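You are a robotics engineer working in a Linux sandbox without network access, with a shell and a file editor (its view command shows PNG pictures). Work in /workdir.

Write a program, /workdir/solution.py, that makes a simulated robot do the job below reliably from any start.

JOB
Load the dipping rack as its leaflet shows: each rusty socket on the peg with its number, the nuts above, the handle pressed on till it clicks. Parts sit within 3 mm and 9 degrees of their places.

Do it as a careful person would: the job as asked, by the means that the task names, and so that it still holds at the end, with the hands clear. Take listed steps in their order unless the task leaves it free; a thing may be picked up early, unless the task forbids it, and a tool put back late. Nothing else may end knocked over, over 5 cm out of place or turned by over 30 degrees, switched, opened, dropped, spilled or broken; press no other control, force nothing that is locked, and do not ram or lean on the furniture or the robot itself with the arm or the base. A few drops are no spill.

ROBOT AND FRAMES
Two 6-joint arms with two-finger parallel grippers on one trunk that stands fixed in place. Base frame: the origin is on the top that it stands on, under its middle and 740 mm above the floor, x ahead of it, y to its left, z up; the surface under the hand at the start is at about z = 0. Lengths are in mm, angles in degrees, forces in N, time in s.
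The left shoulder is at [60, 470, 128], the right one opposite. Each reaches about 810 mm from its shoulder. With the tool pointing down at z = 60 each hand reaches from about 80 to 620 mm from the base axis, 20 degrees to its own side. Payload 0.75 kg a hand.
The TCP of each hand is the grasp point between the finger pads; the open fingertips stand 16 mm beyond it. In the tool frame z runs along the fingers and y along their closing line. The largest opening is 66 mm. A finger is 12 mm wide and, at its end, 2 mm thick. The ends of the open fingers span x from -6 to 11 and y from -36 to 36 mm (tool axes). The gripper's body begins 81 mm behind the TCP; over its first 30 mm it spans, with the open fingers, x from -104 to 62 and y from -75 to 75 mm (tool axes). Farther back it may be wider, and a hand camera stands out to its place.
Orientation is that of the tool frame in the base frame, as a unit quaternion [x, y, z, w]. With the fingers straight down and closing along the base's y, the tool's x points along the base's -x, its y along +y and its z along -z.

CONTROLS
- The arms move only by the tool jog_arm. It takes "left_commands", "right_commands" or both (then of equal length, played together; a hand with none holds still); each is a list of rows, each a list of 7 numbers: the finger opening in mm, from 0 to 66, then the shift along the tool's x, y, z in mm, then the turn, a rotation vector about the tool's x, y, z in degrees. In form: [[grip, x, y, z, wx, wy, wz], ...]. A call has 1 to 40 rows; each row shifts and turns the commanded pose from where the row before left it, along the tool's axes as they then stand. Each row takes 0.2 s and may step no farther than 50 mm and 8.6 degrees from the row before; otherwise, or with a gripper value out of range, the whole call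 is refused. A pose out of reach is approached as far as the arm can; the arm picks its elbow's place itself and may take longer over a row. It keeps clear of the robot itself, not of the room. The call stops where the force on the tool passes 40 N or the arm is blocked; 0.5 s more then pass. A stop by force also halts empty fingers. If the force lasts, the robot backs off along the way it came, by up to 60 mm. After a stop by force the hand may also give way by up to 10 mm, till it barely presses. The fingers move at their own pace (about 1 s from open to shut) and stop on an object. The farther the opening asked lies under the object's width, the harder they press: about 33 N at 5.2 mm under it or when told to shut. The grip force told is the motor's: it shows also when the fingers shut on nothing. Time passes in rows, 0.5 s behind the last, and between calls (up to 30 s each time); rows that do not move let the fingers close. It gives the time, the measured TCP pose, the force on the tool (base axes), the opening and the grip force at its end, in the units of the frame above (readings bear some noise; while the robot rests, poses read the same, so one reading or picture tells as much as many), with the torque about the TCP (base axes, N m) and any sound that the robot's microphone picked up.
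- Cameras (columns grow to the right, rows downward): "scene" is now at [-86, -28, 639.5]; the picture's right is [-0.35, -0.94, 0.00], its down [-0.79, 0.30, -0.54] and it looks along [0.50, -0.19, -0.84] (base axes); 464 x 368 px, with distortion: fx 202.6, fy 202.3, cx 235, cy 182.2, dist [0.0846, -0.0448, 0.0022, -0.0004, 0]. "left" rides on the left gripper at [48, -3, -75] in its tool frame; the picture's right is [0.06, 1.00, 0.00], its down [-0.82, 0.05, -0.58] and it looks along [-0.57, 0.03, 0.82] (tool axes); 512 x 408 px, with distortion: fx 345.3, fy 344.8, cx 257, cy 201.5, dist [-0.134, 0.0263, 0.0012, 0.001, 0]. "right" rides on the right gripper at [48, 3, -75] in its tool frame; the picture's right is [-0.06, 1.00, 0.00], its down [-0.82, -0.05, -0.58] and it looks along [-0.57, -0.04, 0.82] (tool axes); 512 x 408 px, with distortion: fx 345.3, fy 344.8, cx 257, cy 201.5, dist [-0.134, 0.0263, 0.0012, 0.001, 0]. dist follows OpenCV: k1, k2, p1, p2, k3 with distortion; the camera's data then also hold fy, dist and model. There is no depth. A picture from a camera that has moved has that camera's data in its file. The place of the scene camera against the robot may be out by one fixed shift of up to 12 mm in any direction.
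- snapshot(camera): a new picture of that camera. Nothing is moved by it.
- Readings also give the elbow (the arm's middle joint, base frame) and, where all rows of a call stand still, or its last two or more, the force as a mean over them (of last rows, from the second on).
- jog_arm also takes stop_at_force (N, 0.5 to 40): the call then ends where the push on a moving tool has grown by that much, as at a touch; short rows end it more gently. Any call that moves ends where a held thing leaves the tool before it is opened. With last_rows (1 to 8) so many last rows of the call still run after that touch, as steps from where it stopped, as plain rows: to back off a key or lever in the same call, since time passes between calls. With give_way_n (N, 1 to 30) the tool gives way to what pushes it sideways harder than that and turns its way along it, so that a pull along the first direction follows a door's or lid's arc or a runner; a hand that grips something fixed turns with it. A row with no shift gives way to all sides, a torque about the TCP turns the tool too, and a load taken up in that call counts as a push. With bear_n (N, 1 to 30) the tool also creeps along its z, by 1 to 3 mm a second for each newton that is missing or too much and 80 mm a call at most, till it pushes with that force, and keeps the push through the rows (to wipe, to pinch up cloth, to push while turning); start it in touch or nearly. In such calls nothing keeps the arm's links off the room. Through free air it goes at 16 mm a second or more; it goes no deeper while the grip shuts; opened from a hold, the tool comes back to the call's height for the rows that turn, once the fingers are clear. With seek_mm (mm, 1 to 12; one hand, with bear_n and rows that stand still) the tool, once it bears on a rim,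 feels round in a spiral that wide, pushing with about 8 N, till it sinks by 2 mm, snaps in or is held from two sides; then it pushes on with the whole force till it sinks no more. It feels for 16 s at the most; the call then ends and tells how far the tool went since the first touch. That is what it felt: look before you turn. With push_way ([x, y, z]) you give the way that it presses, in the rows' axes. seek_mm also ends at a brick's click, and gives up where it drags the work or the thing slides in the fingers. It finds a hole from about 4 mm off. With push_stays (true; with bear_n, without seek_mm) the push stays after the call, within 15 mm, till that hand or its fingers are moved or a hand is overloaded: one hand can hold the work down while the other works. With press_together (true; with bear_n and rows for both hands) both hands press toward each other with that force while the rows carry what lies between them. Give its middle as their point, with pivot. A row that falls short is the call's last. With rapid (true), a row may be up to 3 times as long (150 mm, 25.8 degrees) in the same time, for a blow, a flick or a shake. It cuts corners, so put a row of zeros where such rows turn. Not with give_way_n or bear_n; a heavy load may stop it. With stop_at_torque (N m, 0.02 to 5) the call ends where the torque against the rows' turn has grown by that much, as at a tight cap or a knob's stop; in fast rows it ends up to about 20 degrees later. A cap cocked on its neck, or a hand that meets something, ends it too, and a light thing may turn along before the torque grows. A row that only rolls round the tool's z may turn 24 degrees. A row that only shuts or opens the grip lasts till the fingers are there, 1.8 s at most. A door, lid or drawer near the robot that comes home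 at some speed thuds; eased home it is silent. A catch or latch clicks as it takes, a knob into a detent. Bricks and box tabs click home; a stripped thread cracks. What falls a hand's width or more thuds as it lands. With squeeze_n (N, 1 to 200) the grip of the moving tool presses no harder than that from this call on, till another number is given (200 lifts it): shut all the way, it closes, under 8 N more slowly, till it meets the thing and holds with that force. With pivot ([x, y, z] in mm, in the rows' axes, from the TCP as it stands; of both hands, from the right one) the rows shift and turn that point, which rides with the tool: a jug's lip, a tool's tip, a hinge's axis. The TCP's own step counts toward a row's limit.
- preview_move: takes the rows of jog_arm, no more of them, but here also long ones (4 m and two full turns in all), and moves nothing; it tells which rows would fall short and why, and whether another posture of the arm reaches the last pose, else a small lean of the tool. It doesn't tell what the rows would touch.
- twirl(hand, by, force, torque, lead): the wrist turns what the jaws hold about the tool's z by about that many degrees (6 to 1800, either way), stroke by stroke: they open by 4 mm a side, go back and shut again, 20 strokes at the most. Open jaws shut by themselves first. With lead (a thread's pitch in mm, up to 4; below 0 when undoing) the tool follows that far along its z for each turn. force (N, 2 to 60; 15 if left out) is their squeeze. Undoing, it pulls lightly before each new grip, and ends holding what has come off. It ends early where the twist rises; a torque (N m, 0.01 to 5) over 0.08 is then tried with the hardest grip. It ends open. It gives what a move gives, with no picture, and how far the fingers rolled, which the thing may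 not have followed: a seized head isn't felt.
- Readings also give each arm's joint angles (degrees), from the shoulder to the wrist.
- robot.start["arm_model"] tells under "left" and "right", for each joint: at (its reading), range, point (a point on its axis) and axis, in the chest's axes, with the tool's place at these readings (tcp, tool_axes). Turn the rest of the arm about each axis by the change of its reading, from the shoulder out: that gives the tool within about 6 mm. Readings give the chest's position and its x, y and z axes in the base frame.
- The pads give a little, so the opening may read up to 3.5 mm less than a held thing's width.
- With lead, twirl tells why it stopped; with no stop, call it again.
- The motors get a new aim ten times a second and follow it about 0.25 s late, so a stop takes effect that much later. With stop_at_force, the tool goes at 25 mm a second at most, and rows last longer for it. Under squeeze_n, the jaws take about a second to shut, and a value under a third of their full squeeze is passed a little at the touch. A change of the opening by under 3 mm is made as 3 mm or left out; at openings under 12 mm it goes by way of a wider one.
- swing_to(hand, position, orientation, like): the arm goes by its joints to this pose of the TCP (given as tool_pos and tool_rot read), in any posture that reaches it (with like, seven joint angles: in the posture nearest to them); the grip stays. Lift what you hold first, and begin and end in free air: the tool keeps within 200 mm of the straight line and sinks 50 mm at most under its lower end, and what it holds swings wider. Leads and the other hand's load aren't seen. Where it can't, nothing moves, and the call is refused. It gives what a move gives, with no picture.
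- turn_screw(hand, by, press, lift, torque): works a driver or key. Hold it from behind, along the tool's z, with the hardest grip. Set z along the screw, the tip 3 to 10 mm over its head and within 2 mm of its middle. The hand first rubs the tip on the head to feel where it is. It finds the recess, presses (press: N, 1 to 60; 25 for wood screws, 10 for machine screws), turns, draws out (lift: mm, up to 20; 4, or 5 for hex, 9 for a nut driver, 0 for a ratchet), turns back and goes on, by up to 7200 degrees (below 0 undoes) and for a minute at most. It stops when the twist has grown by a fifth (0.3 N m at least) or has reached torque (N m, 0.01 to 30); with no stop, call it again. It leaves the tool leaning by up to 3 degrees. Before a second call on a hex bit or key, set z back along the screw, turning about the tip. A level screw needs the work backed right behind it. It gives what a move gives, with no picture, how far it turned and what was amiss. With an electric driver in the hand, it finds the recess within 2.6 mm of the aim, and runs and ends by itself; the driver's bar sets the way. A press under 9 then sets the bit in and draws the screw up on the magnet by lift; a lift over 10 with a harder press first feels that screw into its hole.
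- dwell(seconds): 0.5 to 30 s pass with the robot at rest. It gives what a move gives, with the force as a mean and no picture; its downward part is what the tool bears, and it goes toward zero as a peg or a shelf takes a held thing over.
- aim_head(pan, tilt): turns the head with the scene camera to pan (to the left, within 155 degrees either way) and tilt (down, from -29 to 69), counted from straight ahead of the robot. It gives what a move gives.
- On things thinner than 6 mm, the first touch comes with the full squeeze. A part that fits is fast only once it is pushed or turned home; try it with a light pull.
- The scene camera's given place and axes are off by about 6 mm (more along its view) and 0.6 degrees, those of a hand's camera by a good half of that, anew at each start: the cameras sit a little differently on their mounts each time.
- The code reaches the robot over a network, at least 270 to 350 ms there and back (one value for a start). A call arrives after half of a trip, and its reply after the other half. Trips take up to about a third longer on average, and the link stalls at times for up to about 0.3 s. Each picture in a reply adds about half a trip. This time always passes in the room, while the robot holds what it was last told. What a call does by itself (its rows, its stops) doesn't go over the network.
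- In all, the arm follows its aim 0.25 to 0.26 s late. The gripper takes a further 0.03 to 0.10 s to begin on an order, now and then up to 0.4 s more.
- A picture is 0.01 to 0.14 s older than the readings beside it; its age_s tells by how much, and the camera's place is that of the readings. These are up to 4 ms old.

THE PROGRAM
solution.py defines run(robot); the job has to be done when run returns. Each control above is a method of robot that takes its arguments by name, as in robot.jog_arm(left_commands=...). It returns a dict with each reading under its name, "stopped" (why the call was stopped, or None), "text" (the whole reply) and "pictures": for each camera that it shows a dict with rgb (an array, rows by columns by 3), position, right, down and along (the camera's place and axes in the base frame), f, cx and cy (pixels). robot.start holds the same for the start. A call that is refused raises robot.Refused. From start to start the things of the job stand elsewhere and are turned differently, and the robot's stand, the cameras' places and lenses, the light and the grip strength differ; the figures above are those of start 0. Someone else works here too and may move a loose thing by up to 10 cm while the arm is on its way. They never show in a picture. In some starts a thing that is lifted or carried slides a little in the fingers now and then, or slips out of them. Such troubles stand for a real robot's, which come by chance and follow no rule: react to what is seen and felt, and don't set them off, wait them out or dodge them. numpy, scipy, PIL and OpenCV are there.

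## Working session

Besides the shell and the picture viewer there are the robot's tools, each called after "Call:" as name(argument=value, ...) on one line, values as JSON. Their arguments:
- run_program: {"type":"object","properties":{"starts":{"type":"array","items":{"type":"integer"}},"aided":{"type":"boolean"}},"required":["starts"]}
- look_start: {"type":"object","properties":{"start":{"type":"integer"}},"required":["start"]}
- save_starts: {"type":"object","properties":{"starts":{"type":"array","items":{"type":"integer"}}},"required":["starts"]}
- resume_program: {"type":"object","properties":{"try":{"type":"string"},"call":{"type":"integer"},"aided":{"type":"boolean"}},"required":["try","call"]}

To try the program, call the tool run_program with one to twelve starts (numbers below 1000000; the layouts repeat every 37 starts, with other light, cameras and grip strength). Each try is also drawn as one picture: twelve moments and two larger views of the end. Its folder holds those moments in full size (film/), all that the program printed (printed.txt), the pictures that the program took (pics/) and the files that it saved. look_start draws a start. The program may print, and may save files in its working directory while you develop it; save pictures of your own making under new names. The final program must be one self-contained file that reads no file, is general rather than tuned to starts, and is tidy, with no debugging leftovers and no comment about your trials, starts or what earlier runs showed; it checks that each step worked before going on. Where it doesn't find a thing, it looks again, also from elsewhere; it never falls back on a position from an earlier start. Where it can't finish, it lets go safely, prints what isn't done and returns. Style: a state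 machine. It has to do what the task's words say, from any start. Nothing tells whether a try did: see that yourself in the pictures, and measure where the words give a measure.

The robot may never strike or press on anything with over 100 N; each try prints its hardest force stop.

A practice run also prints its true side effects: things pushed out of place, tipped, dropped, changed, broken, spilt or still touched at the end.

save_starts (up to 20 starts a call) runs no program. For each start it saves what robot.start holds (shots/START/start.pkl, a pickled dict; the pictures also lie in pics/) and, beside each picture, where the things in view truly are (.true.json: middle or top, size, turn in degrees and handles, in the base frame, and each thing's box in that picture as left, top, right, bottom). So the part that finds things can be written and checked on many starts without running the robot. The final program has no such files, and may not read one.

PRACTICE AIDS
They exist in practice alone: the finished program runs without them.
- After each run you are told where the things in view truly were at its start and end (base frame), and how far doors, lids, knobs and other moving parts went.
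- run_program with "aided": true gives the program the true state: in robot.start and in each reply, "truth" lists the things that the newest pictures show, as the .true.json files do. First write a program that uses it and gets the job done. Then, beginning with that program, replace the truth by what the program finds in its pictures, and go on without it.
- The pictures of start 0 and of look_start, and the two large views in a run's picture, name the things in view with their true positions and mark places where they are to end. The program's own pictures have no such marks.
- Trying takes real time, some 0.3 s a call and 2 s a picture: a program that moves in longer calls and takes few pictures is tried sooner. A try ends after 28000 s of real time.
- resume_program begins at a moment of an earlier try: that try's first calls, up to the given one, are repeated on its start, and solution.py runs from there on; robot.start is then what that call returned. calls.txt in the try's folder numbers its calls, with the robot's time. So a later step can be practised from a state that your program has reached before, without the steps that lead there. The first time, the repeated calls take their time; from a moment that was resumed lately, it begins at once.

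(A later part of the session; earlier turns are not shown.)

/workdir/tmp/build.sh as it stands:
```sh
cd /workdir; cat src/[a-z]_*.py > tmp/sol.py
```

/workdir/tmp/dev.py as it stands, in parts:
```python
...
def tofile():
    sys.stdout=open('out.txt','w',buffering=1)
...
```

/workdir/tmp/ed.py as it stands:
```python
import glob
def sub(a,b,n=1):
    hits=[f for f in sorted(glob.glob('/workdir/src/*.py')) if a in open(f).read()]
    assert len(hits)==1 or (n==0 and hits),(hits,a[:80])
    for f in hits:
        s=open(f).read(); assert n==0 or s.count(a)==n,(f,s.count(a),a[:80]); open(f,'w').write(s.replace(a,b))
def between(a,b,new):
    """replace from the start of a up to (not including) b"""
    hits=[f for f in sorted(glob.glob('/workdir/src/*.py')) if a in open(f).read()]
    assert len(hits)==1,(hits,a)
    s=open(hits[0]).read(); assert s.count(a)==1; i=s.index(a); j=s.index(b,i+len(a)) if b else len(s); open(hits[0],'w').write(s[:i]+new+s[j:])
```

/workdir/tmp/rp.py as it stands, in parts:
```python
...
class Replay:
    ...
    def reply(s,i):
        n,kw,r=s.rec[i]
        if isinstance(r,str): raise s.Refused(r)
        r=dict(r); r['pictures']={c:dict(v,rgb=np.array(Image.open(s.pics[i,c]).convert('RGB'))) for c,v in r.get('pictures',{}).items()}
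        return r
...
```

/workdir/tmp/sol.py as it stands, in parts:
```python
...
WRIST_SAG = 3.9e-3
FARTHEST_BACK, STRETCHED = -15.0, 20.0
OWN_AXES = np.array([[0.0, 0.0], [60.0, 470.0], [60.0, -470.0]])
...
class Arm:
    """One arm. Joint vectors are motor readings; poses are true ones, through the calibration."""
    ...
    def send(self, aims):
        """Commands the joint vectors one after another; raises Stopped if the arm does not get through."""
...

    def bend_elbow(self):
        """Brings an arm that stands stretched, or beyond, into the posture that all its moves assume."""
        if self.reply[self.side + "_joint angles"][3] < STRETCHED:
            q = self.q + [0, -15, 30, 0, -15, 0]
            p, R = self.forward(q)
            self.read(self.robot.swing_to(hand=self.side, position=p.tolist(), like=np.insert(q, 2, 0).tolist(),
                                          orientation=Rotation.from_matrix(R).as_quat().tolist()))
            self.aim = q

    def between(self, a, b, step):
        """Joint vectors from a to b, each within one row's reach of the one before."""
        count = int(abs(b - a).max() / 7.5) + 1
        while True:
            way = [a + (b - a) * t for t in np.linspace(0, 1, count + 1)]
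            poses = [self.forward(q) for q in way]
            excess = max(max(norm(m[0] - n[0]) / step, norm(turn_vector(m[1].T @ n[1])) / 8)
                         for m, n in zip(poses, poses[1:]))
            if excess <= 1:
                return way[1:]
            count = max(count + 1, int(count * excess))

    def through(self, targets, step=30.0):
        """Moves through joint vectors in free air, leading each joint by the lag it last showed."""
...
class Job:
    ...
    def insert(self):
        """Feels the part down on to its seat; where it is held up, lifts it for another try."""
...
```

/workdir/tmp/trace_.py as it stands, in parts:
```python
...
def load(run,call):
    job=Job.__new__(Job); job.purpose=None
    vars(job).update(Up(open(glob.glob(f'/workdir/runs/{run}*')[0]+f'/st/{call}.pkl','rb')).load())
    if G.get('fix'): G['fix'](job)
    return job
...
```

```bash
cd /workdir; cat src/j_job.py
```

```text
# ---------------------------------------------------------------- the job

CALIBRATION_LOOKS = {
    "right": [(50, -15, 0, 260), (0, 0, 8, 300), (-50, -15, -8, 240), (-95, -5, 0, 300), (20, -10, -10, 250),
              (80, 5, 10, 330), (130, -15, -8, 240), (200, -15, 0, 250), (100, -10, 0, 240)],
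    "left": [(-65, 5, 0, 290), (-100, 10, 8, 300), (-130, 10, 10, 330), (-65, 20, -8, 380), (-30, 10, -10, 330),
             (-65, -5, 0, 330)]}
HEAD_AIMS = [(-20, 57), (-35, 50), (-5, 50), (-20, 65)]
NUDGES = np.concatenate([polar(radius, np.arange(0, 360, 30.0)) for radius in (0, 0.6, 1.2, 1.8, 2.4)])
MOST_MISSES = 7
GRIP_PRESS, TOP_PRESS = 25.0, 35.0
NUT_PLAY = 0.8
MOST_SETBACKS, MOST_STEPS = 14, 150


class Job:
    """The state machine: each state is a method that does one step, checks it and returns the next state."""

    def __init__(self, robot):
        self.robot = robot
        self.arms = self.right, self.left = Arm(robot, "right"), Arm(robot, "left")
        self.rack = self.bench = self.slots = None
        self.part = self.grasp = self.seat = self.purpose = None
        self.holding = self.felt = self.searched = False
        self.misses = []
        self.out = set(self.arms)
        self.steps = self.setbacks = self.alignments = 0

    def run(self):
        state = self.locate
        while state:
            self.steps += 1
            try:
                state = state()
            except (Trouble, self.robot.Refused) as trouble:
                self.count_setback(trouble)
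                state = self.recover
            if state and (self.setbacks >= MOST_SETBACKS or self.steps >= MOST_STEPS):
                state = self.give_up

    def count_setback(self, reason):
        print("Setback:", reason)
        self.setbacks += 1

    @property
    def slot(self):
        return self.slots[len(self.rack.load)]

    # ---- moves and looks that several states share

    def body(self, arm):
        """Points over the hand and what it holds, in the tool's frame."""
        points = hand_points(round(arm.gap))
        if self.holding and self.grasp.arm is arm:
            points = np.r_[points, apply(self.grasp.hold, self.part.kind.points[::3])]
        return points

    def move(self, arm, goal):
        arm.through(route(arm, goal, self.body(arm), self.bench.obstacles()), 45)

    def park(self, arm):
        if arm in self.out:
            self.move(arm, (np.array([350, 380 * arm.sign, 210]), hand_turn(-20 * arm.sign)))
            self.out.remove(arm)

    def travel(self, arm, goal):
        self.park(self.left if arm is self.right else self.right)
        self.out.add(arm)
        self.move(arm, goal)

    def look_at(self, target, arms, distance, pitch, yaw=None):
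        """Has the first of the arms that can do so take a picture of a place; returns the arm and the view."""
        room = self.bench.obstacles()
        for arm in arms:
            wish = bearing(target - arm.shoulder) if yaw is None else yaw
            ways = [(t, p) for t in range(-180, 180, 30) for p in (0, 10, -10, 20, -20, -30)]
            for twist, tip in sorted(ways, key=lambda way: abs(way[0]) + 4 * abs(way[1])):
                pose = arm.aimed(target, hand_turn(wish + twist, pitch + tip), distance)
                if arm.margin(pose) > 3 and room(apply(pose, self.body(arm))).min() > 20 and arm.allows([pose], OPEN):
                    self.travel(arm, pose)
                    return arm, arm.look()
        return None, None

    def by_reach(self, place):
        return sorted(self.arms, key=lambda arm: norm(place - arm.shoulder) > 600)

    def scan(self, places):
        """Looks down on one place after another; yields the arm and its view."""
        for place in places:
            nearer = min(self.arms, key=lambda arm: norm(place - arm.shoulder))
            arm, view = self.look_at(place, [nearer], 290, -28, 0)
            if view:
                self.bench.note(view, arm.tint)
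                yield arm, view

    def rack_views(self):
        """Slanting views of the rack from one side after another; each has updated its pose."""
        for yaw in heading(self.rack.pose[1]) + np.array([30, 90, -30, 150]):
            view = self.look_at(self.rack.pose[0] + UP * 25, [self.right], 320 if self.holding else 260, 20, yaw)[1]
            if view and self.holding:
                view.hide(Part(self.part.kind, compose(view.tool, self.grasp.hold)).pieces())
            if view and self.rack.follow(view):
                yield view

    def loose(self, kind):
        return [part for part in self.bench.parts if part.kind is kind]

    def missing(self, kind):
        return sum(slot.kind is kind for slot in self.slots[len(self.rack.load):]) - len(self.loose(kind))

    def trusted(self):
        """The loose parts of which no more have been seen than there are."""
        return [part for part in self.bench.parts if self.missing(part.kind) >= 0]

    def look_closely(self, part):
        """Measures a part from close by, a lying socket from one end; forgets it if no side shows it."""
        arms, axis = self.by_reach(part.pose[0]), part.pose[1][:, 2]
        yaw, twists = bearing(part.pose[0] - arms[0].shoulder) + 60 * wrap(self.setbacks, 3), (0, 60, -60)
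        if part.kind.number and abs(axis[2]) < 0.5:
            yaw, twists = yaw + wrap(bearing(axis) - yaw, 180), (0, 30, -30)
        for twist in twists:
            if part in self.bench.parts:
                arm, view = self.look_at(part.middle(), arms, 250 if part.kind is DECK else 200, 0, yaw + twist)
                part.distance = np.inf
                if view and part in self.bench.note(view, arm.tint):
                    return view
        self.bench.parts = self.bench.others(part)
        return None

    def stray_at(self, place, kind):
        """Looks at a place from four sides for a part that has fallen on or against something."""
        arm, views = self.by_reach(place)[0], []
        for yaw in bearing(place - arm.shoulder) + np.array([-135, -45, 45, 135]):
            view = self.look_at(place, [arm], 220, -10, yaw)[1]
            if view:
                views.append(view)
                if norm(place - self.rack.pose[0]) < BASE_RADIUS + 40:
                    self.rack.follow(view)
        known = self.trusted()
        views = [self.bench.masked(view, known) for view in views]
        fit = fit_stray(views, arm.tint, kind, place, self.bench.pillars(known)) if len(views) > 1 else None
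        return Part(kind, fit.pose) if fit and fit.match > STRAY_MATCH else None

    def check_hold(self):
        """Measures how the part lies in the grip; returns the picture, with the hand and the part masked."""
        arm, kind = self.grasp.arm, self.part.kind
        if not self.grasp.holds():
            raise Trouble(f"the {kind.name} is not in the grip")
        view = arm.look()
        fit = fit_held(view, kind, self.grasp.hold)
        if fit.match > HELD_MATCH:
            self.grasp.hold = turned_like(kind, fit.pose, self.grasp.hold)
        elif self.purpose == self.carry:
            raise Trouble(f"the {kind.name} does not show clearly in the grip")
        self.part.pose = compose(view.tool, self.grasp.hold)
        view.hide_fingers(arm.gap)
        view.hide(self.part.pieces())
        return view

    def tool_over_seat(self, height):
        return self.grasp.tool(raised(compose(self.rack.pose, self.seat), height))

    def take(self):
        """Goes down from just above the part and closes the fingers on it."""
        part, grasp, arm = self.part, self.grasp, self.grasp.arm
        tool = grasp.tool(part.pose)
        back = backed_off(tool)[0] - tool[0]
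        arm.fingers(grasp.gap(Planner(self.bench, part).play(grasp, tool)))
        arm.line((tool[0] + 0.6 * back, tool[1]))
        if arm.creep((tool[0] + 0.12 * back, tool[1]), 10, back / norm(back)) and arm.creep(tool, 4, back / norm(back)):
            arm.centre(tool, 1.3)
        miss = arm.miss(tool)
        if norm(miss[:2]) > 4.5 or not -10 < miss[2] < min(part.kind.height / 3, 6.5):
            raise Trouble(f"the hand did not get down to the {part.kind.name}")
        arm.fingers(0)
        if not grasp.holds() or arm.gap > grasp.width + 2.5:
            raise Trouble(f"the fingers did not close on the {part.kind.name}")
        hold = compose(invert(arm.tool()), part.pose)
        grasp.hold = (hold[0] - [0, apply(hold, part.kind.middle)[1], 0], hold[1])

    def push_home(self, lowest, hardest):
        """Presses down harder and harder, till the handle clicks or the hand reaches a height or a force."""
        arm = self.right
        with suppress(Stopped):
            for _ in range(25):
                if not arm.clicked and norm(arm.force) < hardest and arm.tool()[0][2] > lowest:
                    arm.push(-2 * UP)

    def rise(self, arm):
        """Lifts the hand and its load, straight up if it may, till they are clear of the rack or of the table."""
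        if not arm.allows([raised(arm.tool(), LIFT)], arm.grip):
            arm.line(backed_off(arm.tool()))
        points = apply(arm.tool(), self.body(arm))
        over_rack = norm((arm.tool()[0] - self.rack.pose[0])[:2]) < BASE_RADIUS
        short = (BASE_TOP + POST_TOP + 12 if over_rack else LIFT) - points[:, 2].min()
        if short > 3:
            arm.line(raised(arm.tool(), short))

    def let_go(self, play, away):
        arm = self.grasp.arm
        arm.fingers(self.grasp.gap(play))
        self.holding = False
        arm.line(away)
        arm.fingers(OPEN)

    # ---- states

    def locate(self):
        """Finds the base in the scene picture."""
        picture = self.robot.start["pictures"]["scene"]
        for arm in self.arms:
            arm.bend_elbow()
        if self.setbacks:
            for arm in self.arms:
                self.park(arm)
            pan, tilt = HEAD_AIMS[self.setbacks % len(HEAD_AIMS)]
            self.robot.aim_head(pan=pan, tilt=tilt)
            picture = self.robot.snapshot(camera="scene")["pictures"]["scene"]
        self.rack = Rack(self.arms, find_base(picture))
        self.bench = Bench(self.rack)
        return self.calibrate

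    def calibrate(self):
        """Shows the base to each hand camera from many sides."""
        for arm in self.arms:
            arm.calibration = np.zeros(12)
        for arm in self.arms:
            tints = []
            for yaw, pitch, roll, distance in CALIBRATION_LOOKS[arm.side]:
                poses = (arm.aimed(self.rack.pose[0], hand_turn(yaw, pitch + more / 8, roll), distance + more)
                         for more in range(0, 100, 15))
                pose = next((pose for pose in poses if arm.margin(pose) > 0), None)
                if pose:
                    self.travel(arm, pose)
                    view = arm.look()
                    if self.rack.sight(arm, view):
                        view.pose = arm.camera(view.q, arm.calibration)
                        tints.append(table_tint(view, self.rack.pose[0]))
            if len(tints) < len(CALIBRATION_LOOKS[arm.side]) * 0.6:
                raise Trouble(f"the {arm.side} camera did not see the base often enough")
            arm.tint = np.median(tints, 0)
        if self.rack.calibrate() > 0.15:
            raise Trouble("the pictures of the base do not agree")
        self.slots = leaflet(self.rack.numbers())
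        return self.survey

    def survey(self):
        """Looks over the whole table."""
        list(self.scan(sweep(0)))
        return self.choose

    def choose(self):
        """Takes up the next place on the leaflet and picks a part for it."""
        if len(self.rack.load) == len(self.slots):
            return self.press
        parts = self.loose(self.slot.kind)
        if not parts or self.missing(self.slot.kind) > 0 and not self.searched:
            return self.search
        self.part = min(parts, key=lambda part: norm(part.middle() - self.rack.pose[0]))
        return self.inspect

    def search(self):
        """Looks for a missing part: round where it last was, on the rack and all over the table."""
        kind, bench = self.slot.kind, self.bench
        for part in [part for part in bench.parts if self.missing(part.kind) < 0]:
            self.look_closely(part)
        if self.missing(kind) <= 0:
            return self.choose
        places, visited = [self.rack.pose[0], *sweep(self.setbacks + 1)], []
        if self.part and self.part.kind is kind:
            last = self.part.middle() * [1, 1, 0]
            places = [last, *(last + polar(90, np.arange(45, 360, 90.0))), *places]
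        for arm, view in self.scan(places):
            if self.missing(kind) <= 0:
                return self.choose
            for place in bench.unexplained(view, arm.tint, kind, self.trusted()):
                if any(norm(place - other) < 30 for other in visited):
                    continue
                visited.append(place)
                stray = self.stray_at(place, kind)
                if stray:
                    self.part = stray
                    bench.parts = [part for part in bench.parts if norm(part.middle() - stray.middle()) > 12] + [stray]
                    return self.plan_shift
        self.searched = True
        raise Trouble(f"the {kind.name} is not to be seen")

    def inspect(self):
        """Makes sure of the part's kind and pose."""
        part, kind = self.part, self.part.kind
        view = self.look_closely(part)
        if not view or part.kind is not kind:
            raise Trouble(f"the {kind.name} is not where it was")
        if lean(part.pose[1]) < 45:
            part.pose = by_label(view, kind, part.pose)
        return self.plan

    def plan(self):
        """Chooses a grasp that takes the part straight to the rack, if there is one."""
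        self.grasp = Planner(self.bench, self.part).direct(self.right, self.part.pose, self.slot)
        self.purpose = self.carry
        return self.pick if self.grasp else self.plan_shift

    def plan_shift(self):
        """Chooses a grasp for standing the part up or for bringing it to a better place."""
        planner, pose = Planner(self.bench, self.part), self.part.pose
        self.grasp = planner.righting(self.right, pose, self.right) if lean(pose[1]) > 45 else None
        self.grasp = self.grasp or planner.relay(self.arms, pose, self.right, self.slot)
        self.purpose = self.set_down
        if not self.grasp:
            raise Trouble(f"the {self.part.kind.name} cannot be taken where it is")
        return self.pick

    def pick(self):
        """Looks once more from just above, takes the part and lifts it."""
        part, grasp, arm = self.part, self.grasp, self.grasp.arm
        self.bench.tried.append(grasp.tool(part.pose))
        self.travel(arm, backed_off(grasp.tool(part.pose)))
        if not self.bench.confirm(part, arm.look()):
            raise Trouble(f"the {part.kind.name} is not where it was")
        self.take()
        self.bench.parts.remove(part)
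        self.holding, self.felt, self.misses = True, False, []
        self.rise(arm)
        self.check_hold()
        return self.purpose

    def set_down(self):
        """Puts the held part on a free spot of the table from which the right arm can go on."""
        part, grasp, arm = self.part, self.grasp, self.grasp.arm
        planner, near = Planner(self.bench, part), arm.tool()[0]
        self.seat, self.purpose = None, self.set_down
        for grasp.lean in (grasp.lean, 0, 90, 180):
            poses = chain(planner.handy_rests(grasp, near, self.right, self.slot), planner.rests(grasp, near, arm))
            pose = next(filter(grasp.allowed, islice(poses, 80)), None)
            if pose:
                break
        else:
            raise Trouble(f"there is no room to put the {part.kind.name} down")
        self.bench.tried.append(grasp.tool(pose))
        self.travel(arm, raised(grasp.tool(pose), LIFT))
        self.check_hold()
        tool = grasp.tool(pose)
        arm.line(raised(tool, 18))
        if arm.creep(raised(tool, 4), 7):
            arm.creep(raised(tool, -2), 2.5)
        if arm.miss(tool)[2] > 4 + self.setbacks:
            raise Trouble(f"the {part.kind.name} did not get down to the table")
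        part.pose = rested(part.kind, pose[1], apply(pose, part.kind.middle))
        self.bench.parts.append(part)
        self.let_go(PLAY, backed_off(arm.tool()))
        return self.inspect

    def carry(self):
        """Brings the held part over its place, and measures it and the rack there."""
        arm, slot = self.right, self.slot
        for _ in range(4):
            cost, self.seat = Planner(self.bench, self.part).seat(self.grasp, slot)
            if cost == np.inf:
                raise Trouble(f"the {slot.kind.name} lies too far askew in the grip")
            goal = self.tool_over_seat(slot.free + 13)
            if norm(arm.miss(goal)[:2]) > 8 or norm(arm.miss(goal)[3:]) > 12:
                self.travel(arm, raised(goal, 14))
            arm.line(goal)
            if not self.rack.follow(self.check_hold()) and slot.kind is not DECK:
                return self.find_rack
            if norm(arm.miss(self.tool_over_seat(0))[:2]) < 5:
                return self.insert
        raise Trouble(f"the {slot.kind.name} does not come to rest over its place")

    def find_rack(self):
        """Looks for the rack from farther off."""
        self.count_setback("the rack is not where it was")
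        if next(self.rack_views(), None) is None:
            raise Trouble("the rack is not to be seen")
        return self.carry

    def insert(self):
        """Feels the part down on to its seat; where it is held up, lifts it for another try."""
        arm, slot = self.right, self.slot
        arm.clicked = False
        p, R = self.tool_over_seat(0)
        seat = (p + likeliest_nudge(self.misses), R)
        if arm.creep(raised(seat, slot.rim + 3), 5):
            arm.centre(raised(seat, slot.rim + 3), 0.6)
            all(arm.creep(raised(seat, height), step) for height, step in ((slot.rim - 5, 2.5), (4, 6), (-1.5, 2.5)))
        miss = arm.miss((p, R))[:3]
        if slot.kind is HANDLE and miss[2] < slot.rim - 7:
            self.push_home(p[2] - 2.5, GRIP_PRESS)
            return self.release
        if miss[2] < 2.5:
            return self.release
        self.misses.append(miss * [1, 1, 0])
        arm.line(raised(arm.tool(), slot.free + 13 - miss[2]))
        if len(self.misses) >= MOST_MISSES:
            raise Trouble(f"the {slot.kind.name} does not go on")
        return self.carry

    def release(self):
        """Lets go of the part on the rack and rises clear of it."""
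        self.felt, tool = True, self.right.tool()
        top = BASE_TOP + max(POST_TOP, self.seat[0][2] + self.part.kind.height)
        self.let_go(Planner(self.bench, self.part).play(self.grasp, tool), raised(tool, top + 12 + FINGERTIP - tool[0][2]))
        return self.verify

    def verify(self):
        """Checks in a picture, or else in some from other sides, that the part sits in its place."""
        rack, placed = self.rack, Part(self.slot.kind, self.seat)
        view = self.right.look()
        rack.load.append(placed)
        try:
            views = chain([view] if rack.follow(view) else [], self.rack_views())
            if not any(rack.shows_seated(view, placed, KNOWN_MATCH if self.felt else STRAY_MATCH) for view in views):
                self.seat = None
                raise Trouble(f"the {placed.kind.name} does not sit in its place")
        except Trouble:
            rack.load.pop()
            raise
        self.part, self.seat, self.searched, self.bench.tried = None, None, False, []
        self.steps = self.setbacks = 0
        return self.align if placed.kind is NUT and self.slot.kind is COLLAR else self.choose

    def align(self):
        """Turns the deck back by its last nut where its play on the post has let it wander."""
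        arm, rack = self.right, self.rack
        if not any(rack.gauge_twist(view) for view in self.rack_views()):
            return self.choose
        if abs(rack.twist) < 2 or self.alignments >= 3:
            return self.choose
        self.alignments += 1
        self.seat = rack.load.pop().pose
        self.part = Part(NUT, compose(rack.pose, self.seat))
        self.grasp = Planner(self.bench, self.part).direct(arm, self.part.pose, self.slot)
        if self.grasp:
            self.travel(arm, backed_off(self.tool_over_seat(0)))
            self.take()
            rack.pose = (rack.pose[0], rack.pose[1] @ rz(-rack.twist - np.sign(rack.twist) * NUT_PLAY))
            arm.line(self.tool_over_seat(0))
            arm.centre(self.tool_over_seat(0), 0.6)
        return self.release if self.grasp else self.verify

    def press(self):
        """Where the handle has not clicked in the grip, presses on its bar with shut fingers."""
        arm = self.right
        if arm.clicked:
            return self.finish
        top = compose(self.rack.pose, raised(self.rack.load[-1].pose, HANDLE.height))
        R = hand_turn(facing(arm.tool()[1]))
        tool = (top[0] - R @ [PAD[0], 0, FINGERTIP], R)
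        arm.line(raised(tool, 22))
        arm.fingers(0)
        arm.line(raised(tool, 10))
        arm.centre(raised(tool, 7), 0.8)
        arm.creep(tool, 3)
        self.push_home(tool[0][2] - 5, TOP_PRESS)
        arm.line(raised(tool, 22))
        arm.fingers(OPEN)
        if not arm.clicked:
            raise Trouble("the handle did not click")
        return self.finish

    def recover(self):
        """Gets the hands clear after a setback, and takes the job up again."""
        if self.slots is None:
            return self.locate
        for arm in self.arms:
            arm.forget_lag()
        if self.holding and self.grasp.holds():
            self.rise(self.grasp.arm)
            return self.set_down
        if self.holding:
            self.holding, self.part.pose = False, compose(self.grasp.arm.tool(), self.grasp.hold)
        for arm in self.out:
            if arm.grip < OPEN:
                arm.fingers(max(arm.grip, arm.gap + SEAT_PLAY))
            self.rise(arm)
            arm.fingers(OPEN)
        return self.verify if self.seat else self.choose

    def give_up(self):
        """Puts down what is held, draws the hands back and tells what is left."""
        with suppress(Trouble, self.robot.Refused):
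            if self.holding and self.recover() == self.set_down:
                self.set_down()
        for arm in self.arms:
            with suppress(Trouble, self.robot.Refused):
                self.park(arm)
        left = [slot.kind.name for slot in self.slots[len(self.rack.load):]] if self.slots else ["all parts"]
        print("Not done:", ", ".join(left) or "the handle's click")

    def finish(self):
        for arm in self.arms:
            self.park(arm)
        print("The rack is loaded.")


def likeliest_nudge(misses):
    """The offset from the measured place that is most likely to fit, given those that did not."""
    odds = np.exp(-0.5 * (norm(NUDGES) / 0.9) ** 2)
    for miss in misses:
        odds = odds * (1 - 0.85 * np.exp(-0.5 * (norm(NUDGES - miss) / 0.8) ** 2))
    return NUDGES[odds.argmax()]


def sweep(number):
    """Places to look at that cover the table in front of the robot; each number gives other ones."""
    shift = polar(45, 115.0 * number) if number else np.zeros(3)
    rows = np.arange(320.0, -560, -120)
    return [np.array([x, y, 0]) + shift for i, y in enumerate(rows) for x in (170, 420)[::(-1) ** i]]


def run(robot):
    Job(robot).run()
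```

```bash
cd /workdir; ls runs | tail -20; cat runs/031_start43/out.txt 2>/dev/null | cut -c1-250; ls runs/031_start43; python - <<'E'
import pickle,glob
s=pickle.load(open(glob.glob('shots/0/start.pkl')[0],'rb'))
print(s['arm_model']['left'])
E
```

```text
026_start45
026_start46
026_start52
026_start64
027_start15
028_start15
028_start43
028_start47
028_start48
028_start49
028_start50
028_start51
028_start52
028_start53
028_start54
028_start55
028_start56
029_start43
030_start43
031_start43
out 1.1 [287.9, -10.2, 211.4] [64.6, 52.0, 0.0, 9.0, 0.0, 120.2, 64.3] None []
out 2.3 [287.9, -10.3, 211.3] [64.6, 52.0, 0.0, 9.0, 0.0, 120.2, 64.3] None []
out 3.5 [288.0, -10.3, 211.3] [64.6, 52.0, 0.0, 9.0, 0.0, 120.2, 64.3] None []
out 4.7 [288.0, -10.3, 211.2] [64.6, 52.0, 0.0, 9.0, 0.0, 120.2, 64.3] None []
out 5.9 [288.0, -10.4, 211.2] [64.6, 52.0, 0.0, 9.0, 0.0, 120.1, 64.3] None []
up 7.3 [283.0, 0.6, 224.7] [64.6, 50.8, 0.0, 8.6, 0.0, 123.1, 64.3] None []
up 8.7 [276.6, 13.6, 250.9] [64.6, 47.8, 0.0, 8.8, 0.0, 125.6, 64.3] None []
up 10.1 [269.2, 28.8, 276.3] [64.6, 43.0, 0.0, 12.7, 0.0, 126.5, 64.4] None []
out 11.3 [269.1, 29.0, 276.8] [64.6, 43.0, 0.0, 12.4, 0.0, 126.6, 64.4] None []
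out 12.5 [268.9, 28.8, 277.4] [64.6, 43.0, 0.0, 12.4, 0.0, 126.6, 64.4] None []
out 13.7 [268.8, 28.9, 277.8] [64.6, 43.0, 0.0, 12.4, 0.0, 126.7, 64.4] None []
down 14.7 [276.4, 13.7, 257.6] [64.6, 45.4, 0.0, 12.2, 0.0, 123.4, 64.3] None []
down 15.7 [285.5, -5.1, 223.8] [64.6, 49.2, 0.0, 12.0, 0.0, 119.7, 64.3] None []
in 17.1 [284.6, -3.4, 206.6] [64.6, 43.3, 0.0, 27.2, 0.0, 111.8, 64.3] None []
calls.txt
film
film.png
out.txt
pics
printed.txt
solution.py
{'at': [51.37, 12.97, 0.0, 75.57, 0.01, 92.44, 51.06], 'range': [[-175.0, 175.0], [-104.0, 70.0], [0.0, 0.0], [2.0, 178.0], [-175.0, 175.0], [-105.0, 126.0], [-175.0, 175.0]], 'point': [[60.0, 470.0, -48.0], [60.0, 470.0, 0.0], [60.0, 470.0, 0.0], [138.3, 372.0, 279.0], [263.1, 215.8, 284.1], [325.5, 137.7, 286.6], [324.3, 139.1, 181.9]], 'axis': [[0.0, 0.0, -1.0], [0.7812, 0.6242, 0.0], [0.0, 0.0, 0.0], [0.7812, 0.6242, 0.0], [-0.624, 0.781, -0.0254], [0.7812, 0.6242, -0.0002], [0.0108, -0.0133, 0.9999]], 'slides': [False, False, False, False, False, False, False], 'tcp': [323.4, 140.4, 86.9], 'tool_axes': [[-0.9999, 0.0046, 0.0101], [0.0047, 0.9999, 0.0132], [-0.01, 0.0133, -0.9999]]}
```

```bash
cd /workdir; for r in 029 030; do for d in runs/${r}_*; do echo $d; cut -c1-220 $d/out.txt | head -40; done; done; ls shots | wc -l; python - <<'E'
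import pickle,glob
L=[]
for f in glob.glob('shots/*/start.pkl'):
    s=pickle.load(open(f,'rb'))
    for side in ('left','right'):
        L.append((s[side+'_joint angles'][3],f,side,s[side+'_joint angles'],s[side+'_tool_pos']))
for l in sorted(L)[:10]: print(l)
print(len(L))
E
```

```text
runs/029_start43
swing [350. 380. 210.] [ 17. -10. 105.   0.  85.  -3.]
swung 2.8 [541.0, 296.4, 250.4] [19.8, 51.5, 0.0, 1.2, 0.0, 127.1, 1.1] None []
still 4.5 [541.0, 296.3, 250.3] [19.8, 51.5, 0.0, 1.2, 0.0, 127.1, 1.1] stopped in row 2 (left hand): the arm was blocked; the commanded pose is now the measured one []
[ -2.64 -51.57  83.04   0.07 -31.13  -3.97]
jog 5.5 [541.0, 296.3, 250.2] [19.8, 51.5, 0.0, 1.2, 0.0, 127.1, 1.1] None [('left hand out of reach, approached as far as the arm can', 'row 1 (row 1: joint 3, 5 at its end (1 is at the shoulder); short by 27.0 mm and 3
runs/030_start43
out 0.9 [287.9, -10.2, 211.5] [64.6, 52.0, 0.0, 9.0, 0.0, 120.2, 64.3] None [('left hand out of reach, approached as far as the arm can', 'row 1 (row 1: the arm is stretched; short by 5.0 mm and 0.0 degrees)')]
out 1.9 [287.9, -10.2, 211.4] [64.6, 52.0, 0.0, 9.0, 0.0, 120.2, 64.3] None [('left hand out of reach, approached as far as the arm can', 'row 1 (row 1: the arm is stretched; short by 5.0 mm and 0.0 degrees)')]
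out 2.9 [287.9, -10.3, 211.3] [64.6, 52.0, 0.0, 9.0, 0.0, 120.2, 64.3] None [('left hand out of reach, approached as far as the arm can', 'row 1 (row 1: the arm is stretched; short by 5.0 mm and 0.0 degrees)')]
in 4.5 [286.5, -7.0, 211.3] [64.6, 55.5, 0.0, 1.9, 0.0, 124.2, 64.3] None []
in 6.1 [286.5, -7.0, 211.3] [64.6, 55.5, 0.0, 1.8, 0.0, 124.3, 64.3] None []
in 7.7 [286.5, -6.9, 211.2] [64.6, 55.5, 0.0, 1.8, 0.0, 124.3, 64.3] None []
37
(22.3, 'shots/20/start.pkl', 'left', [64.3, 45.0, 0.0, 22.3, 0.0, 113.6, 64.0], [288.8, -5.5, 213.7])
(23.7, 'shots/23/start.pkl', 'left', [64.3, 44.3, 0.0, 23.7, 0.0, 113.0, 64.0], [288.6, -4.8, 213.8])
(27.2, 'shots/13/start.pkl', 'left', [64.2, 42.5, 0.0, 27.2, 0.1, 111.4, 63.8], [288.1, -2.0, 212.9])
(27.6, 'shots/3/start.pkl', 'left', [56.2, 42.3, 0.0, 27.6, 0.0, 111.2, 56.0], [351.4, 34.8, 213.6])
(29.7, 'shots/36/start.pkl', 'left', [62.8, 36.3, 0.0, 29.7, 0.1, 115.0, 62.5], [287.1, 28.7, 256.7])
(30.9, 'shots/17/start.pkl', 'left', [64.0, 40.5, 0.0, 30.9, 0.0, 109.6, 63.7], [288.3, 1.8, 214.0])
(31.9, 'shots/8/start.pkl', 'left', [63.9, 39.9, 0.0, 31.9, 0.1, 109.2, 63.6], [288.1, 2.8, 213.5])
(34.5, 'shots/24/start.pkl', 'left', [63.8, 38.5, 0.0, 34.5, 0.1, 108.0, 63.4], [287.7, 6.0, 213.9])
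(36.8, 'shots/1/start.pkl', 'left', [63.6, 37.2, 0.0, 36.8, 0.0, 107.0, 63.3], [288.3, 10.0, 213.3])
(36.8, 'shots/35/start.pkl', 'left', [55.0, 34.8, 0.0, 36.8, 0.0, 109.4, 54.6], [347.3, 59.7, 235.3])
74
```

```bash
cd /workdir
cat > tmp/e1.py <<'E'
from ed import *
between('    def bend_elbow(self):','    def between(self, a, b, step):','''    def bend_elbow(self):
        """A straight elbow may fold either way; tipping the wrist against its stop makes it fold the usual one."""
        for _ in range(15):
            if self.reply[self.side + "_joint angles"][3] < STRETCHED:
                with suppress(Stopped):
                    self.send([self.aim + [0, 0, 0, 0, 2, 0]])

''')
sub('FARTHEST_BACK, STRETCHED = -15.0, 20.0','FARTHEST_BACK, STRETCHED = -15.0, 14.0')
E
cd tmp; python e1.py; bash build.sh; cd ..; cat tmp/dev.py | head -30
cat > solution.py <<'E'
import sys,re; sys.path.insert(0,'/workdir/tmp')
from dev import *
from sol import *
def run(robot):
    tofile()
    arm=Arm(robot,'left')
    rd=arm.read
    def show(r): print(r['clock'],r['left_tool_pos'],r['left_joint angles'],r['stopped'],[ v[:120] for k,v in r.items() if 'reach' in k], np.round(arm.aim,1)); rd(r)
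    arm.read=show
    arm.bend_elbow()
    print('done')
    arm.through([arm.q+[0,-15,30,0,-20,0]])
    arm.through([arm.q+[-10,-15,30,0,-15,0]])
E
```

```text
import sys,os,pickle,numpy as np
np.set_printoptions(precision=2,suppress=True,linewidth=170)
def startno(): return int(os.getcwd().split('start')[-1].split('_')[0])
class Rec:
    """records all calls and replies"""
    def __init__(s,robot): s.__dict__.update(robot=robot,log=[],start=robot.start,Refused=robot.Refused)
    def __getattr__(s,n):
        def f(**kw):
            r=getattr(s.robot,n)(**kw); s.log.append((n,kw,r)); return r
        return f
def tofile():
    sys.stdout=open('out.txt','w',buffering=1)
import json,glob
from PIL import Image
def loadpic(path):
    d=json.load(open(path[:-4]+'.json')); d['rgb']=np.array(Image.open(path).convert('RGB')); return d
class Fake:
    def __init__(s,n): s.start=pickle.load(open(f'/workdir/shots/{n%37}/start.pkl','rb')); s.next=None
    def snapshot(s,camera): return {'pictures':{camera:s.next}}
def strip(log): return [(n,kw,{k:v for k,v in r.items() if k!='pictures'}) for n,kw,r in log]
```

Call:
run_program(starts=[43])

```text
start 43: the program ran to its end; ended at 9 s after 7 calls; force stops 0; side effects: none; picture: runs/032_start43/film.png
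truly, at the start (base frame, mm): rusty size twelve socket middle [420.0, -84.0, 13.0], turned 124.0 degrees; rusty size fourteen socket middle [72.0, -237.0, 14.0], turned 125.0 degrees; rusty size seventeen socket middle [163.0, -4.0, 15.0], turned -161.0 degrees; rusty size nineteen socket middle [131.0, -134.0, 16.0], turned -90.0 degrees; rusty size twenty-two socket middle [449.0, -278.0, 17.0], turned 4.0 degrees; rusty size twenty-four socket middle [212.0, 90.0, 18.0], turned 75.0 degrees; long grey tube middle [322.0, 50.0, 22.0], turned 153.0 degrees; blue peg deck middle [348.0, -407.0, 13.0], turned -89.0 degrees; big rusty nut middle [222.0, -555.0, 7.0], turned 119.0 degrees; big rusty nut middle [222.0, -463.0, 7.0], turned -88.0 degrees; big rusty nut middle [528.0, -432.0, 7.0], turned -36.0 degrees; big rusty nut middle [226.0, 4.0, 7.0], turned 172.0 degrees; big rusty nut middle [404.0, -511.0, 7.0], turned 166.0 degrees; big rusty nut middle [479.0, -188.0, 7.0], turned 172.0 degrees; short black collar middle [339.0, -52.0, 7.0], turned -85.0 degrees; orange lifting handle middle [419.0, 73.0, 12.0], turned -16.0 degrees
truly, at the end (base frame, mm): rusty size twelve socket middle [420.0, -84.0, 13.0], turned 124.0 degrees; rusty size fourteen socket middle [72.0, -237.0, 14.0], turned 125.0 degrees; rusty size seventeen socket middle [163.0, -4.0, 15.0], turned -161.0 degrees; rusty size nineteen socket middle [131.0, -134.0, 16.0], turned -90.0 degrees; rusty size twenty-two socket middle [449.0, -278.0, 17.0], turned 4.0 degrees; rusty size twenty-four socket middle [212.0, 90.0, 18.0], turned 75.0 degrees; long grey tube middle [322.0, 50.0, 22.0], turned 153.0 degrees; blue peg deck middle [348.0, -407.0, 13.0], turned -89.0 degrees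; big rusty nut middle [222.0, -555.0, 7.0], turned 119.0 degrees; big rusty nut middle [222.0, -463.0, 7.0], turned -88.0 degrees; big rusty nut middle [528.0, -432.0, 7.0], turned -36.0 degrees; big rusty nut middle [226.0, 4.0, 7.0], turned 172.0 degrees; big rusty nut middle [404.0, -511.0, 7.0], turned 166.0 degrees; big rusty nut middle [479.0, -188.0, 7.0], turned 172.0 degrees; short black collar middle [339.0, -52.0, 7.0], turned -85.0 degrees; orange lifting handle middle [419.0, 73.0, 12.0], turned -16.0 degrees
```

```bash
cd /workdir; cat runs/032_start43/out.txt
```

```text
0.9 [285.7, -5.6, 210.5] [64.6, 52.0, 0.0, 9.4, 0.0, 121.5, 64.3] None [] [ 64.6  48.9  15.4  -0.1 116.9  64.3]
2.0 [282.2, 2.0, 212.6] [64.6, 52.1, 0.0, 8.7, 0.0, 124.1, 64.3] None [] [ 64.6  48.9  15.4  -0.1 118.9  64.3]
3.1 [279.7, 7.5, 209.4] [64.6, 52.7, 0.0, 8.4, 0.1, 126.2, 64.3] None [] [ 64.6  48.9  15.4  -0.1 120.9  64.3]
4.1 [276.9, 13.0, 205.0] [64.6, 51.6, 0.0, 11.9, 0.1, 126.5, 64.3] None [] [ 64.6  48.9  15.4  -0.1 122.9  64.3]
5.1 [273.4, 20.4, 209.2] [64.6, 48.9, 0.0, 16.6, 0.1, 126.2, 64.4] None [] [ 64.6  48.9  15.4  -0.1 124.9  64.3]
done
6.9 [269.9, 27.3, 187.6] [64.6, 34.8, 0.0, 46.5, 0.1, 106.4, 64.3] None [] [ 64.6  48.9  15.4  -0.1 126.9  64.3]
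8.7 [307.4, 121.8, 159.2] [54.5, 19.1, 0.0, 77.5, 0.3, 90.7, 64.1] None [] [ 64.6  33.5  47.3  -0.1 105.9  64.3]
```

```bash
cd /workdir; sed -i 's/FARTHEST_BACK, STRETCHED = -15.0, 14.0/FARTHEST_BACK, STRETCHED = -15.0, 15.0/' src/b_arm.py; cat src/c_view.py src/d_plate.py src/e_parts.py
```

```text
# ---------------------------------------------------------------- pictures

FINGER_OUTLINE = np.array([[-1.3, 0.3, 17.3], [8.6, 0.3, 17.3], [-45, 11.5, -73], [11.3, 49, -43], [-25, 60, -60]])


def told_pose(picture):
    u, _, v = np.linalg.svd(np.array([picture["right"], picture["down"], picture["along"]], float).T)
    return np.array(picture["position"], float), u @ v


def sample(image, pixels):
    grid = pixels.reshape(-1, pixels.shape[-2], 2).astype(np.float32)
    values = cv2.remap(image, grid[..., 0], grid[..., 1], cv2.INTER_CUBIC, borderMode=cv2.BORDER_REPLICATE)
    return values.reshape(pixels.shape[:-1] + image.shape[2:])


class View:
    """A picture with its camera's pose and a mask of what cannot be used in it."""

    def __init__(self, picture, pose):
        self.rgb = picture["rgb"].astype(np.float32)
        self.pose = pose
        self.focal = np.array([picture["f"], picture.get("fy", picture["f"])])
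        self.centre = np.array([picture["cx"], picture["cy"]])
        self.dist = np.array(picture.get("dist", np.zeros(5)), float)
        self.q = self.tool = None
        self.uncover()

    def uncover(self):
        self.hidden = np.ones(self.rgb.shape[:2], np.uint8)
        self.hidden[3:-3, 3:-3] = 0

    def project(self, points):
        X = (points - self.pose[0]) @ self.pose[1]
        depth = np.maximum(X[..., 2], 1.0)
        x, y = X[..., 0] / depth, X[..., 1] / depth
        k1, k2, p1, p2, k3 = self.dist
        r2 = np.minimum(x * x + y * y, 2.0)
        gain = 1 + r2 * (k1 + r2 * (k2 + r2 * k3))
        return np.stack([x * gain + 2 * p1 * x * y + p2 * (r2 + 2 * x * x),
                         y * gain + 2 * p2 * x * y + p1 * (r2 + 2 * y * y)], -1) * self.focal + self.centre

    def on_plane(self, pixels, z):
        K = np.array([[self.focal[0], 0, self.centre[0]], [0, self.focal[1], self.centre[1]], [0, 0, 1]])
        flat = cv2.undistortPoints(np.asarray(pixels, float).reshape(-1, 1, 2), K, self.dist)[:, 0]
        rays = np.c_[flat, np.ones(len(flat))] @ self.pose[1].T
        return self.pose[0] + rays * ((z - self.pose[0][2]) / rays[:, 2:])

    def shows(self, pixels):
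        height, width = self.hidden.shape
        u = np.clip(np.round(pixels[..., 0]), 0, width - 1).astype(int)
        v = np.clip(np.round(pixels[..., 1]), 0, height - 1).astype(int)
        return self.hidden[v, u] == 0

    def cover(self, pixels, grow):
        hull = cv2.convexHull(np.clip(pixels, -3000, 3000).round().astype(np.int32))
        cv2.fillConvexPoly(self.hidden, hull, 1)
        cv2.polylines(self.hidden, [hull], True, 1, grow)

    def hide(self, pieces, grow=5):
        self.hidden = self.hidden.copy()
        for points in pieces:
            ahead = (points - self.pose[0]) @ self.pose[1][:, 2] > 10
            if ahead.any():
                self.cover(self.project(points[ahead]), grow)

    def hide_fingers(self, gap):
        for side in (1, -1):
            X = apply(invert(self.pose), apply(self.tool, (FINGER_OUTLINE + [0, gap / 2, 0]) * [1, side, 1]))
            self.cover(X[:, :2] / X[:, 2:] * self.focal * 0.98 + self.centre, 13)


@dataclass
class Edges:
    """Points on a thing's edges, in its own frame, with the way along and the way out at each.

    A sense of 1 is an edge that gets brighter outwards, -1 darker, 0 a thin dark line and 2 any change.
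    """
    points: np.ndarray
    along: np.ndarray
    out: np.ndarray
    sense: np.ndarray

    @staticmethod
    def of(points, along, out, sense):
        return Edges(points, np.broadcast_to(along, points.shape), np.broadcast_to(out, points.shape),
                     np.full(len(points), sense))

    @staticmethod
    def join(pieces):
        return Edges(*(np.concatenate(field) for field in zip(*(vars(e).values() for e in pieces))))

    def only(self, keep):
        return Edges(*(field[keep] for field in vars(self).values()))

    def moved(self, pose):
        return Edges(apply(pose, self.points), self.along @ pose[1].T, self.out @ pose[1].T, self.sense)

    def in_picture(self, view, pose):
        """Pixels of the points, and the unit normals there."""
        pixels = view.project(apply(pose, self.points))
        along = view.project(apply(pose, self.points + 0.1 * self.along)) - pixels
        out = view.project(apply(pose, self.points + 0.1 * self.out)) - pixels
        normals = along[:, ::-1] * [1, -1] / (norm(along)[:, None] + 1e-9)
        return pixels, normals * np.sign((normals * out).sum(1))[:, None]


def circle(centre, radius, sense, count=48):
    angles = np.arange(count) * 360 / count
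    return Edges.of(centre + polar(radius, angles), polar(1, angles + 90), polar(1, angles), sense)


def edge_strength(view, shade, edges, pixels, normals, offsets):
    """How well each offset along each normal looks like the edge; the offsets are half a pixel apart."""
    spread = np.arange(offsets[0] - 2, offsets[-1] + 2.1, 0.5)
    colours = sample(view.rgb, pixels[:, None] + spread[:, None] * normals[:, None])
    values = colours @ np.asarray(shade, np.float32)
    sense = edges.sense[:, None]
    line = (values[:, 8:] + values[:, :-8]) / 2 - values[:, 4:-4]
    change = norm(colours[:, 6:-2] - colours[:, 2:-6]) / 1.5
    return np.select([sense == 0, sense == 2], [line, change], sense * (values[:, 6:-2] - values[:, 2:-6]))


def find_edges(view, shade, edges, pose, reach):
    """The nearest strong edge to each point: its pixel, normal and strength, and whether it is in view."""
    pixels, normals = edges.in_picture(view, pose)
    offsets = np.arange(-reach, reach + 0.1, 0.5)
    strength = edge_strength(view, shade, edges, pixels, normals, offsets)
    a, b, c = strength[:, :-2], strength[:, 1:-1], strength[:, 2:]
    peaks = np.where((b >= a) & (b >= c), b, 0)
    best = (peaks * np.exp(-0.5 * (offsets[1:-1] / reach) ** 2)).argmax(1)
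    a, b, c, peaks = (v[np.arange(len(best)), best] for v in (a, b, c, peaks))
    offset = offsets[best + 1] + 0.25 * np.clip((a - c) / np.minimum(a - 2 * b + c, -1e-6), -1, 1)
    found = pixels + offset[:, None] * normals
    shown = view.shows(pixels)
    return found, normals, peaks * shown * view.shows(found), shown


@dataclass
class Fit:
    pose: tuple
    match: float
    seen: float


def fit_edges(views, shape, shade, pose, spread, reaches=(5, 3, 2, 2)):
    """Fits a pose to the edges in some views; spread is how far each of its six values may be off.

    shape gives the edges for an eye's position. The match is the share of the points in view that lie
    on an edge, and seen the share in view.
    """
    step = np.zeros(6)
    for reach in reaches:
        now = nudged(pose, step)
        shapes = [shape(apply(invert(now), view.pose[0])) for view in views]
        results = [find_edges(view, shade, edges, now, reach) for view, edges in zip(views, shapes)]
        found, normals, strength, shown = (np.concatenate(field) for field in zip(*results))

        def misses(x):
            moved = nudged(pose, x)
            pixels = np.concatenate([v.project(apply(moved, e.points)) for v, e in zip(views, shapes)])
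            return ((pixels - found) * normals).sum(1)

        trust = np.clip((strength - 4) / 20, 0, 1)
        for _ in range(3):
            miss, J = jacobian(misses, step)
            weight = trust / (1 + (miss / (0.3 * reach)) ** 2)
            prior = np.asarray(spread, float) ** -2
            step = step - np.linalg.solve(J.T @ (J * weight[:, None]) + np.diag(prior),
                                          J.T @ (weight * miss) + prior * step)
    hits = np.clip((strength - 4) / 6, 0, 1) * np.exp(-0.5 * (misses(step) / 0.9) ** 2)
    return Fit(nudged(pose, step), hits.sum() / max(shown.sum(), 1), shown.mean())


# ---------------------------------------------------------------- the rack's plates

BASE_RADIUS, BASE_TOP = 80.0, 11.0
PEG_CIRCLE, PEG_ANGLES = 48.0, 30.0 + 60 * np.arange(6)
RINGS = {24: 17.43, 22: 15.81, 19: 14.5, 17: 12.93, 14: 11.5, 12: 9.95}
HOLES = np.concatenate([polar(radius, 60.0 * np.arange(6)) for radius in (30, 46, 62)])
GREY = (1 / 3, 1 / 3, 1 / 3)


def base_edges(numbers=()):
    """Holes and rim of the base's top, and the rings round the pegs if their numbers are known."""
    return Edges.join([circle(hole, 3.05, 1, 12) for hole in HOLES]
                      + [circle(np.zeros(3), BASE_RADIUS, -1, 120)]
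                      + [circle(polar(PEG_CIRCLE, a), RINGS[n], 0, 32) for a, n in zip(PEG_ANGLES, numbers)])


def match_holes(view, centre, span):
    """Pose of a plate's top from its pattern of holes, searched for around a centre."""
    rim = 66
    axis = np.arange(-span - rim, span + rim + 1.0)
    pixels = view.project(centre + np.stack([*np.meshgrid(axis, axis, indexing="ij"), np.zeros((len(axis),) * 2)], -1))
    flat = cv2.GaussianBlur(sample(np.log(view.rgb.mean(2) + 15), pixels), (0, 0), 1.3)
    around = np.min([np.roll(flat, tuple(p[:2].round().astype(int)), (0, 1))
                     for p in polar(5.5, 30.0 * np.arange(12))], 0)
    depth = (around - flat) * view.shows(pixels)
    peaks = (depth == cv2.dilate(depth, np.ones((7, 7)))) & (depth > 0.15)
    if peaks.sum() < 6:
        return None
    near = np.exp(-0.5 * (cv2.distanceTransform((~peaks).astype(np.uint8), cv2.DIST_L2, 3) / 3) ** 2)
    yaws = np.arange(-30, 30, 3)
    votes = np.array([sum(near[u:u + 2 * span + 1, v:v + 2 * span + 1]
                          for u, v, _ in (HOLES @ rz(yaw).T).round().astype(int) + rim) for yaw in yaws])
    k, u, v = np.unravel_index(votes.argmax(), votes.shape)
    first = (centre + [u - span, v - span, 0], rz(yaws[k]))
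    spots, step = pixels[peaks], np.zeros(6)
    scale = view.focal[0] / norm(centre - view.pose[0])
    for tolerance in (6, 5, 3, 2):
        distance = norm(spots[:, None] - view.project(apply(nudged(first, step), HOLES)))
        close = distance.min(1) < tolerance * scale
        holes = HOLES[distance.argmin(1)[close]]
        step = minimise(lambda x: np.r_[(view.project(apply(nudged(first, x), holes)) - spots[close]).ravel(),
                                        x * [0.03, 0.03, 0.03, 0.3, 0.3, 0.3]], step, 2)
    return nudged(first, step) if close.sum() >= 7 else None


def ring_strengths(view, pose):
    """For each peg, how clearly the ring of each socket number shows round it."""
    table = np.zeros((6, 6))
    for i, angle in enumerate(PEG_ANGLES):
        for j, radius in enumerate(RINGS.values()):
            ring = circle(polar(PEG_CIRCLE, angle), radius, 0, 32)
            pixels, normals = ring.in_picture(view, pose)
            strength = edge_strength(view, GREY, ring, pixels, normals, [0.0])[:, 0]
            table[i, j] = (strength * view.shows(pixels)).mean()
    return table


# ---------------------------------------------------------------- the parts' shapes

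def ring(across, z, sides=48):
    """Corners of a regular polygon with a flat towards x, or of a circle."""
    radius = across / 2 / (np.cos(np.pi / sides) if sides < 12 else 1)
    return polar(radius, (np.arange(sides) + 0.5) * 360 / sides, z)


def prism(across, low, high, sides=48):
    return np.r_[ring(across, low, sides), ring(across, high, sides)]


def rounded_box(size, radius, z):
    ball = np.concatenate([polar(np.cos(a), np.arange(0, 360, 22.5), np.sin(a))
                           for a in np.radians(np.arange(-90, 91, 22.5))])
    corners = np.array([[i, j, k] for i in (-1, 1) for j in (-1, 1) for k in (-1, 1)]) * (np.divide(size, 2) - radius)
    return np.concatenate([c + radius * ball[(ball * c >= -1e-9).all(1)] for c in corners]) + z * UP


def trace(corners, inside, sense, spacing=1.2):
    """Edges along a closed line of corners, with a point that lies within it."""
    ways = np.roll(corners, -1, 0) - corners
    ends = np.cumsum(norm(ways))
    count = int(np.clip(ends[-1] / spacing, 12, 120))
    marks = (np.arange(count) + 0.5) * ends[-1] / count
    k = np.searchsorted(ends, marks)
    along = ways[k] / norm(ways[k])[:, None]
    points = corners[k] + ways[k] - along * (ends[k] - marks)[:, None]
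    return Edges.of(points, along, (points - inside) / norm(points - inside)[:, None], sense)


@dataclass(eq=False)
class Kind:
    """A part's shape, standing on its origin: convex pieces, and the openings in its top and its foot."""
    name: str
    colour: str
    width: float
    height: float
    pieces: list
    top: list
    foot: list
    period: float
    grip_height: float
    number: int = 0

    def __post_init__(self):
        self.points = np.concatenate(self.pieces)
        self.middle = UP * self.height / 2
        self.radius = norm(self.points[:, :2]).max()
        self.reversible = self.number == 0 and len(self.pieces) == 1

    def edges(self, eye):
        """The outline and the openings that show from an eye's position."""
        axes = np.linalg.svd((self.middle - eye)[None])[2]

        def flat(points):
            X = (points - eye) @ axes.T
            return (1000 * X[:, 1:] / X[:, :1]).astype(np.float32)

        hulls = [piece[cv2.convexHull(flat(piece), returnPoints=False)[:, 0]] for piece in self.pieces]
        found = []
        for hull in hulls:
            edges = trace(hull, hull.mean(0), 2)
            for other in (flat(h) for h in hulls if h is not hull):
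                edges = edges.only(np.array([cv2.pointPolygonTest(other, p.tolist(), False) < 0
                                             for p in flat(edges.points)], bool))
            found.append(edges)
        slope = 0.25 * norm(eye[:2])
        openings = self.top if eye[2] - self.height > slope else self.foot if -eye[2] > slope else []
        return Edges.join(found + [trace(corners, corners.mean(0), 2) for corners in openings])


def socket(number, width, height):
    return Kind(f"socket {number}", "rust", width, height, [prism(width, 0, height)],
                [ring(number + 0.3, height, 6)], [ring(9.7, 0, 4)], 60, 17, number)


def sleeve(name, colour, width, height, bore, sides=48):
    return Kind(name, colour, width, height, [prism(width, 0, height, sides)],
                [ring(bore, height)], [ring(bore, 0)], 60 if sides == 6 else 0, max(height / 2, 10))


DECK_RADIUS, DECK_TOP = 68.0, 5.0
HANDLE_LEAN = 103.0
SOCKETS = [socket(24, 32.9, 35.7), socket(22, 29.9, 32.6), socket(19, 26.3, 30.4),
           socket(17, 23.6, 28.4), socket(14, 20.4, 26.4), socket(12, 17.6, 24.5)]
TUBE = sleeve("tube", "grey", 22, 44, 14.6)
NUT = sleeve("nut", "rust", 23.9, 12.7, 13.9, 6)
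COLLAR = sleeve("collar", "black", 24, 13, 14.6)
DECK = Kind("deck", "blue", 26, 25, [prism(2 * DECK_RADIUS, 0, DECK_TOP, 120), prism(26, DECK_TOP, 25)]
            + [prism(12, DECK_TOP, 20, 16) + polar(PEG_CIRCLE, angle) for angle in PEG_ANGLES],
            [ring(12.6, 25, 6) @ rz(30)] + [ring(6.1, DECK_TOP, 24) + hole for hole in HOLES], [], 60, 14)
HANDLE = Kind("handle", "orange", 24, 34,
              [np.r_[prism(24.2, 0, 16), ring(17.2, 23.2)], rounded_box((56.3, 15.7, 14.9), 4.6, 26.8)],
              [], [ring(8.4, 0)], 180, 8)
HANDLE_BAR = (56.0, 27.0)
KINDS = [TUBE, *SOCKETS, DECK, NUT, COLLAR, HANDLE]


@dataclass(eq=False)
class Part:
    kind: Kind
    pose: tuple
    distance: float = np.inf

    def middle(self):
        return apply(self.pose, self.kind.middle)

    def pieces(self):
        return [apply(self.pose, piece) for piece in self.kind.pieces]
```

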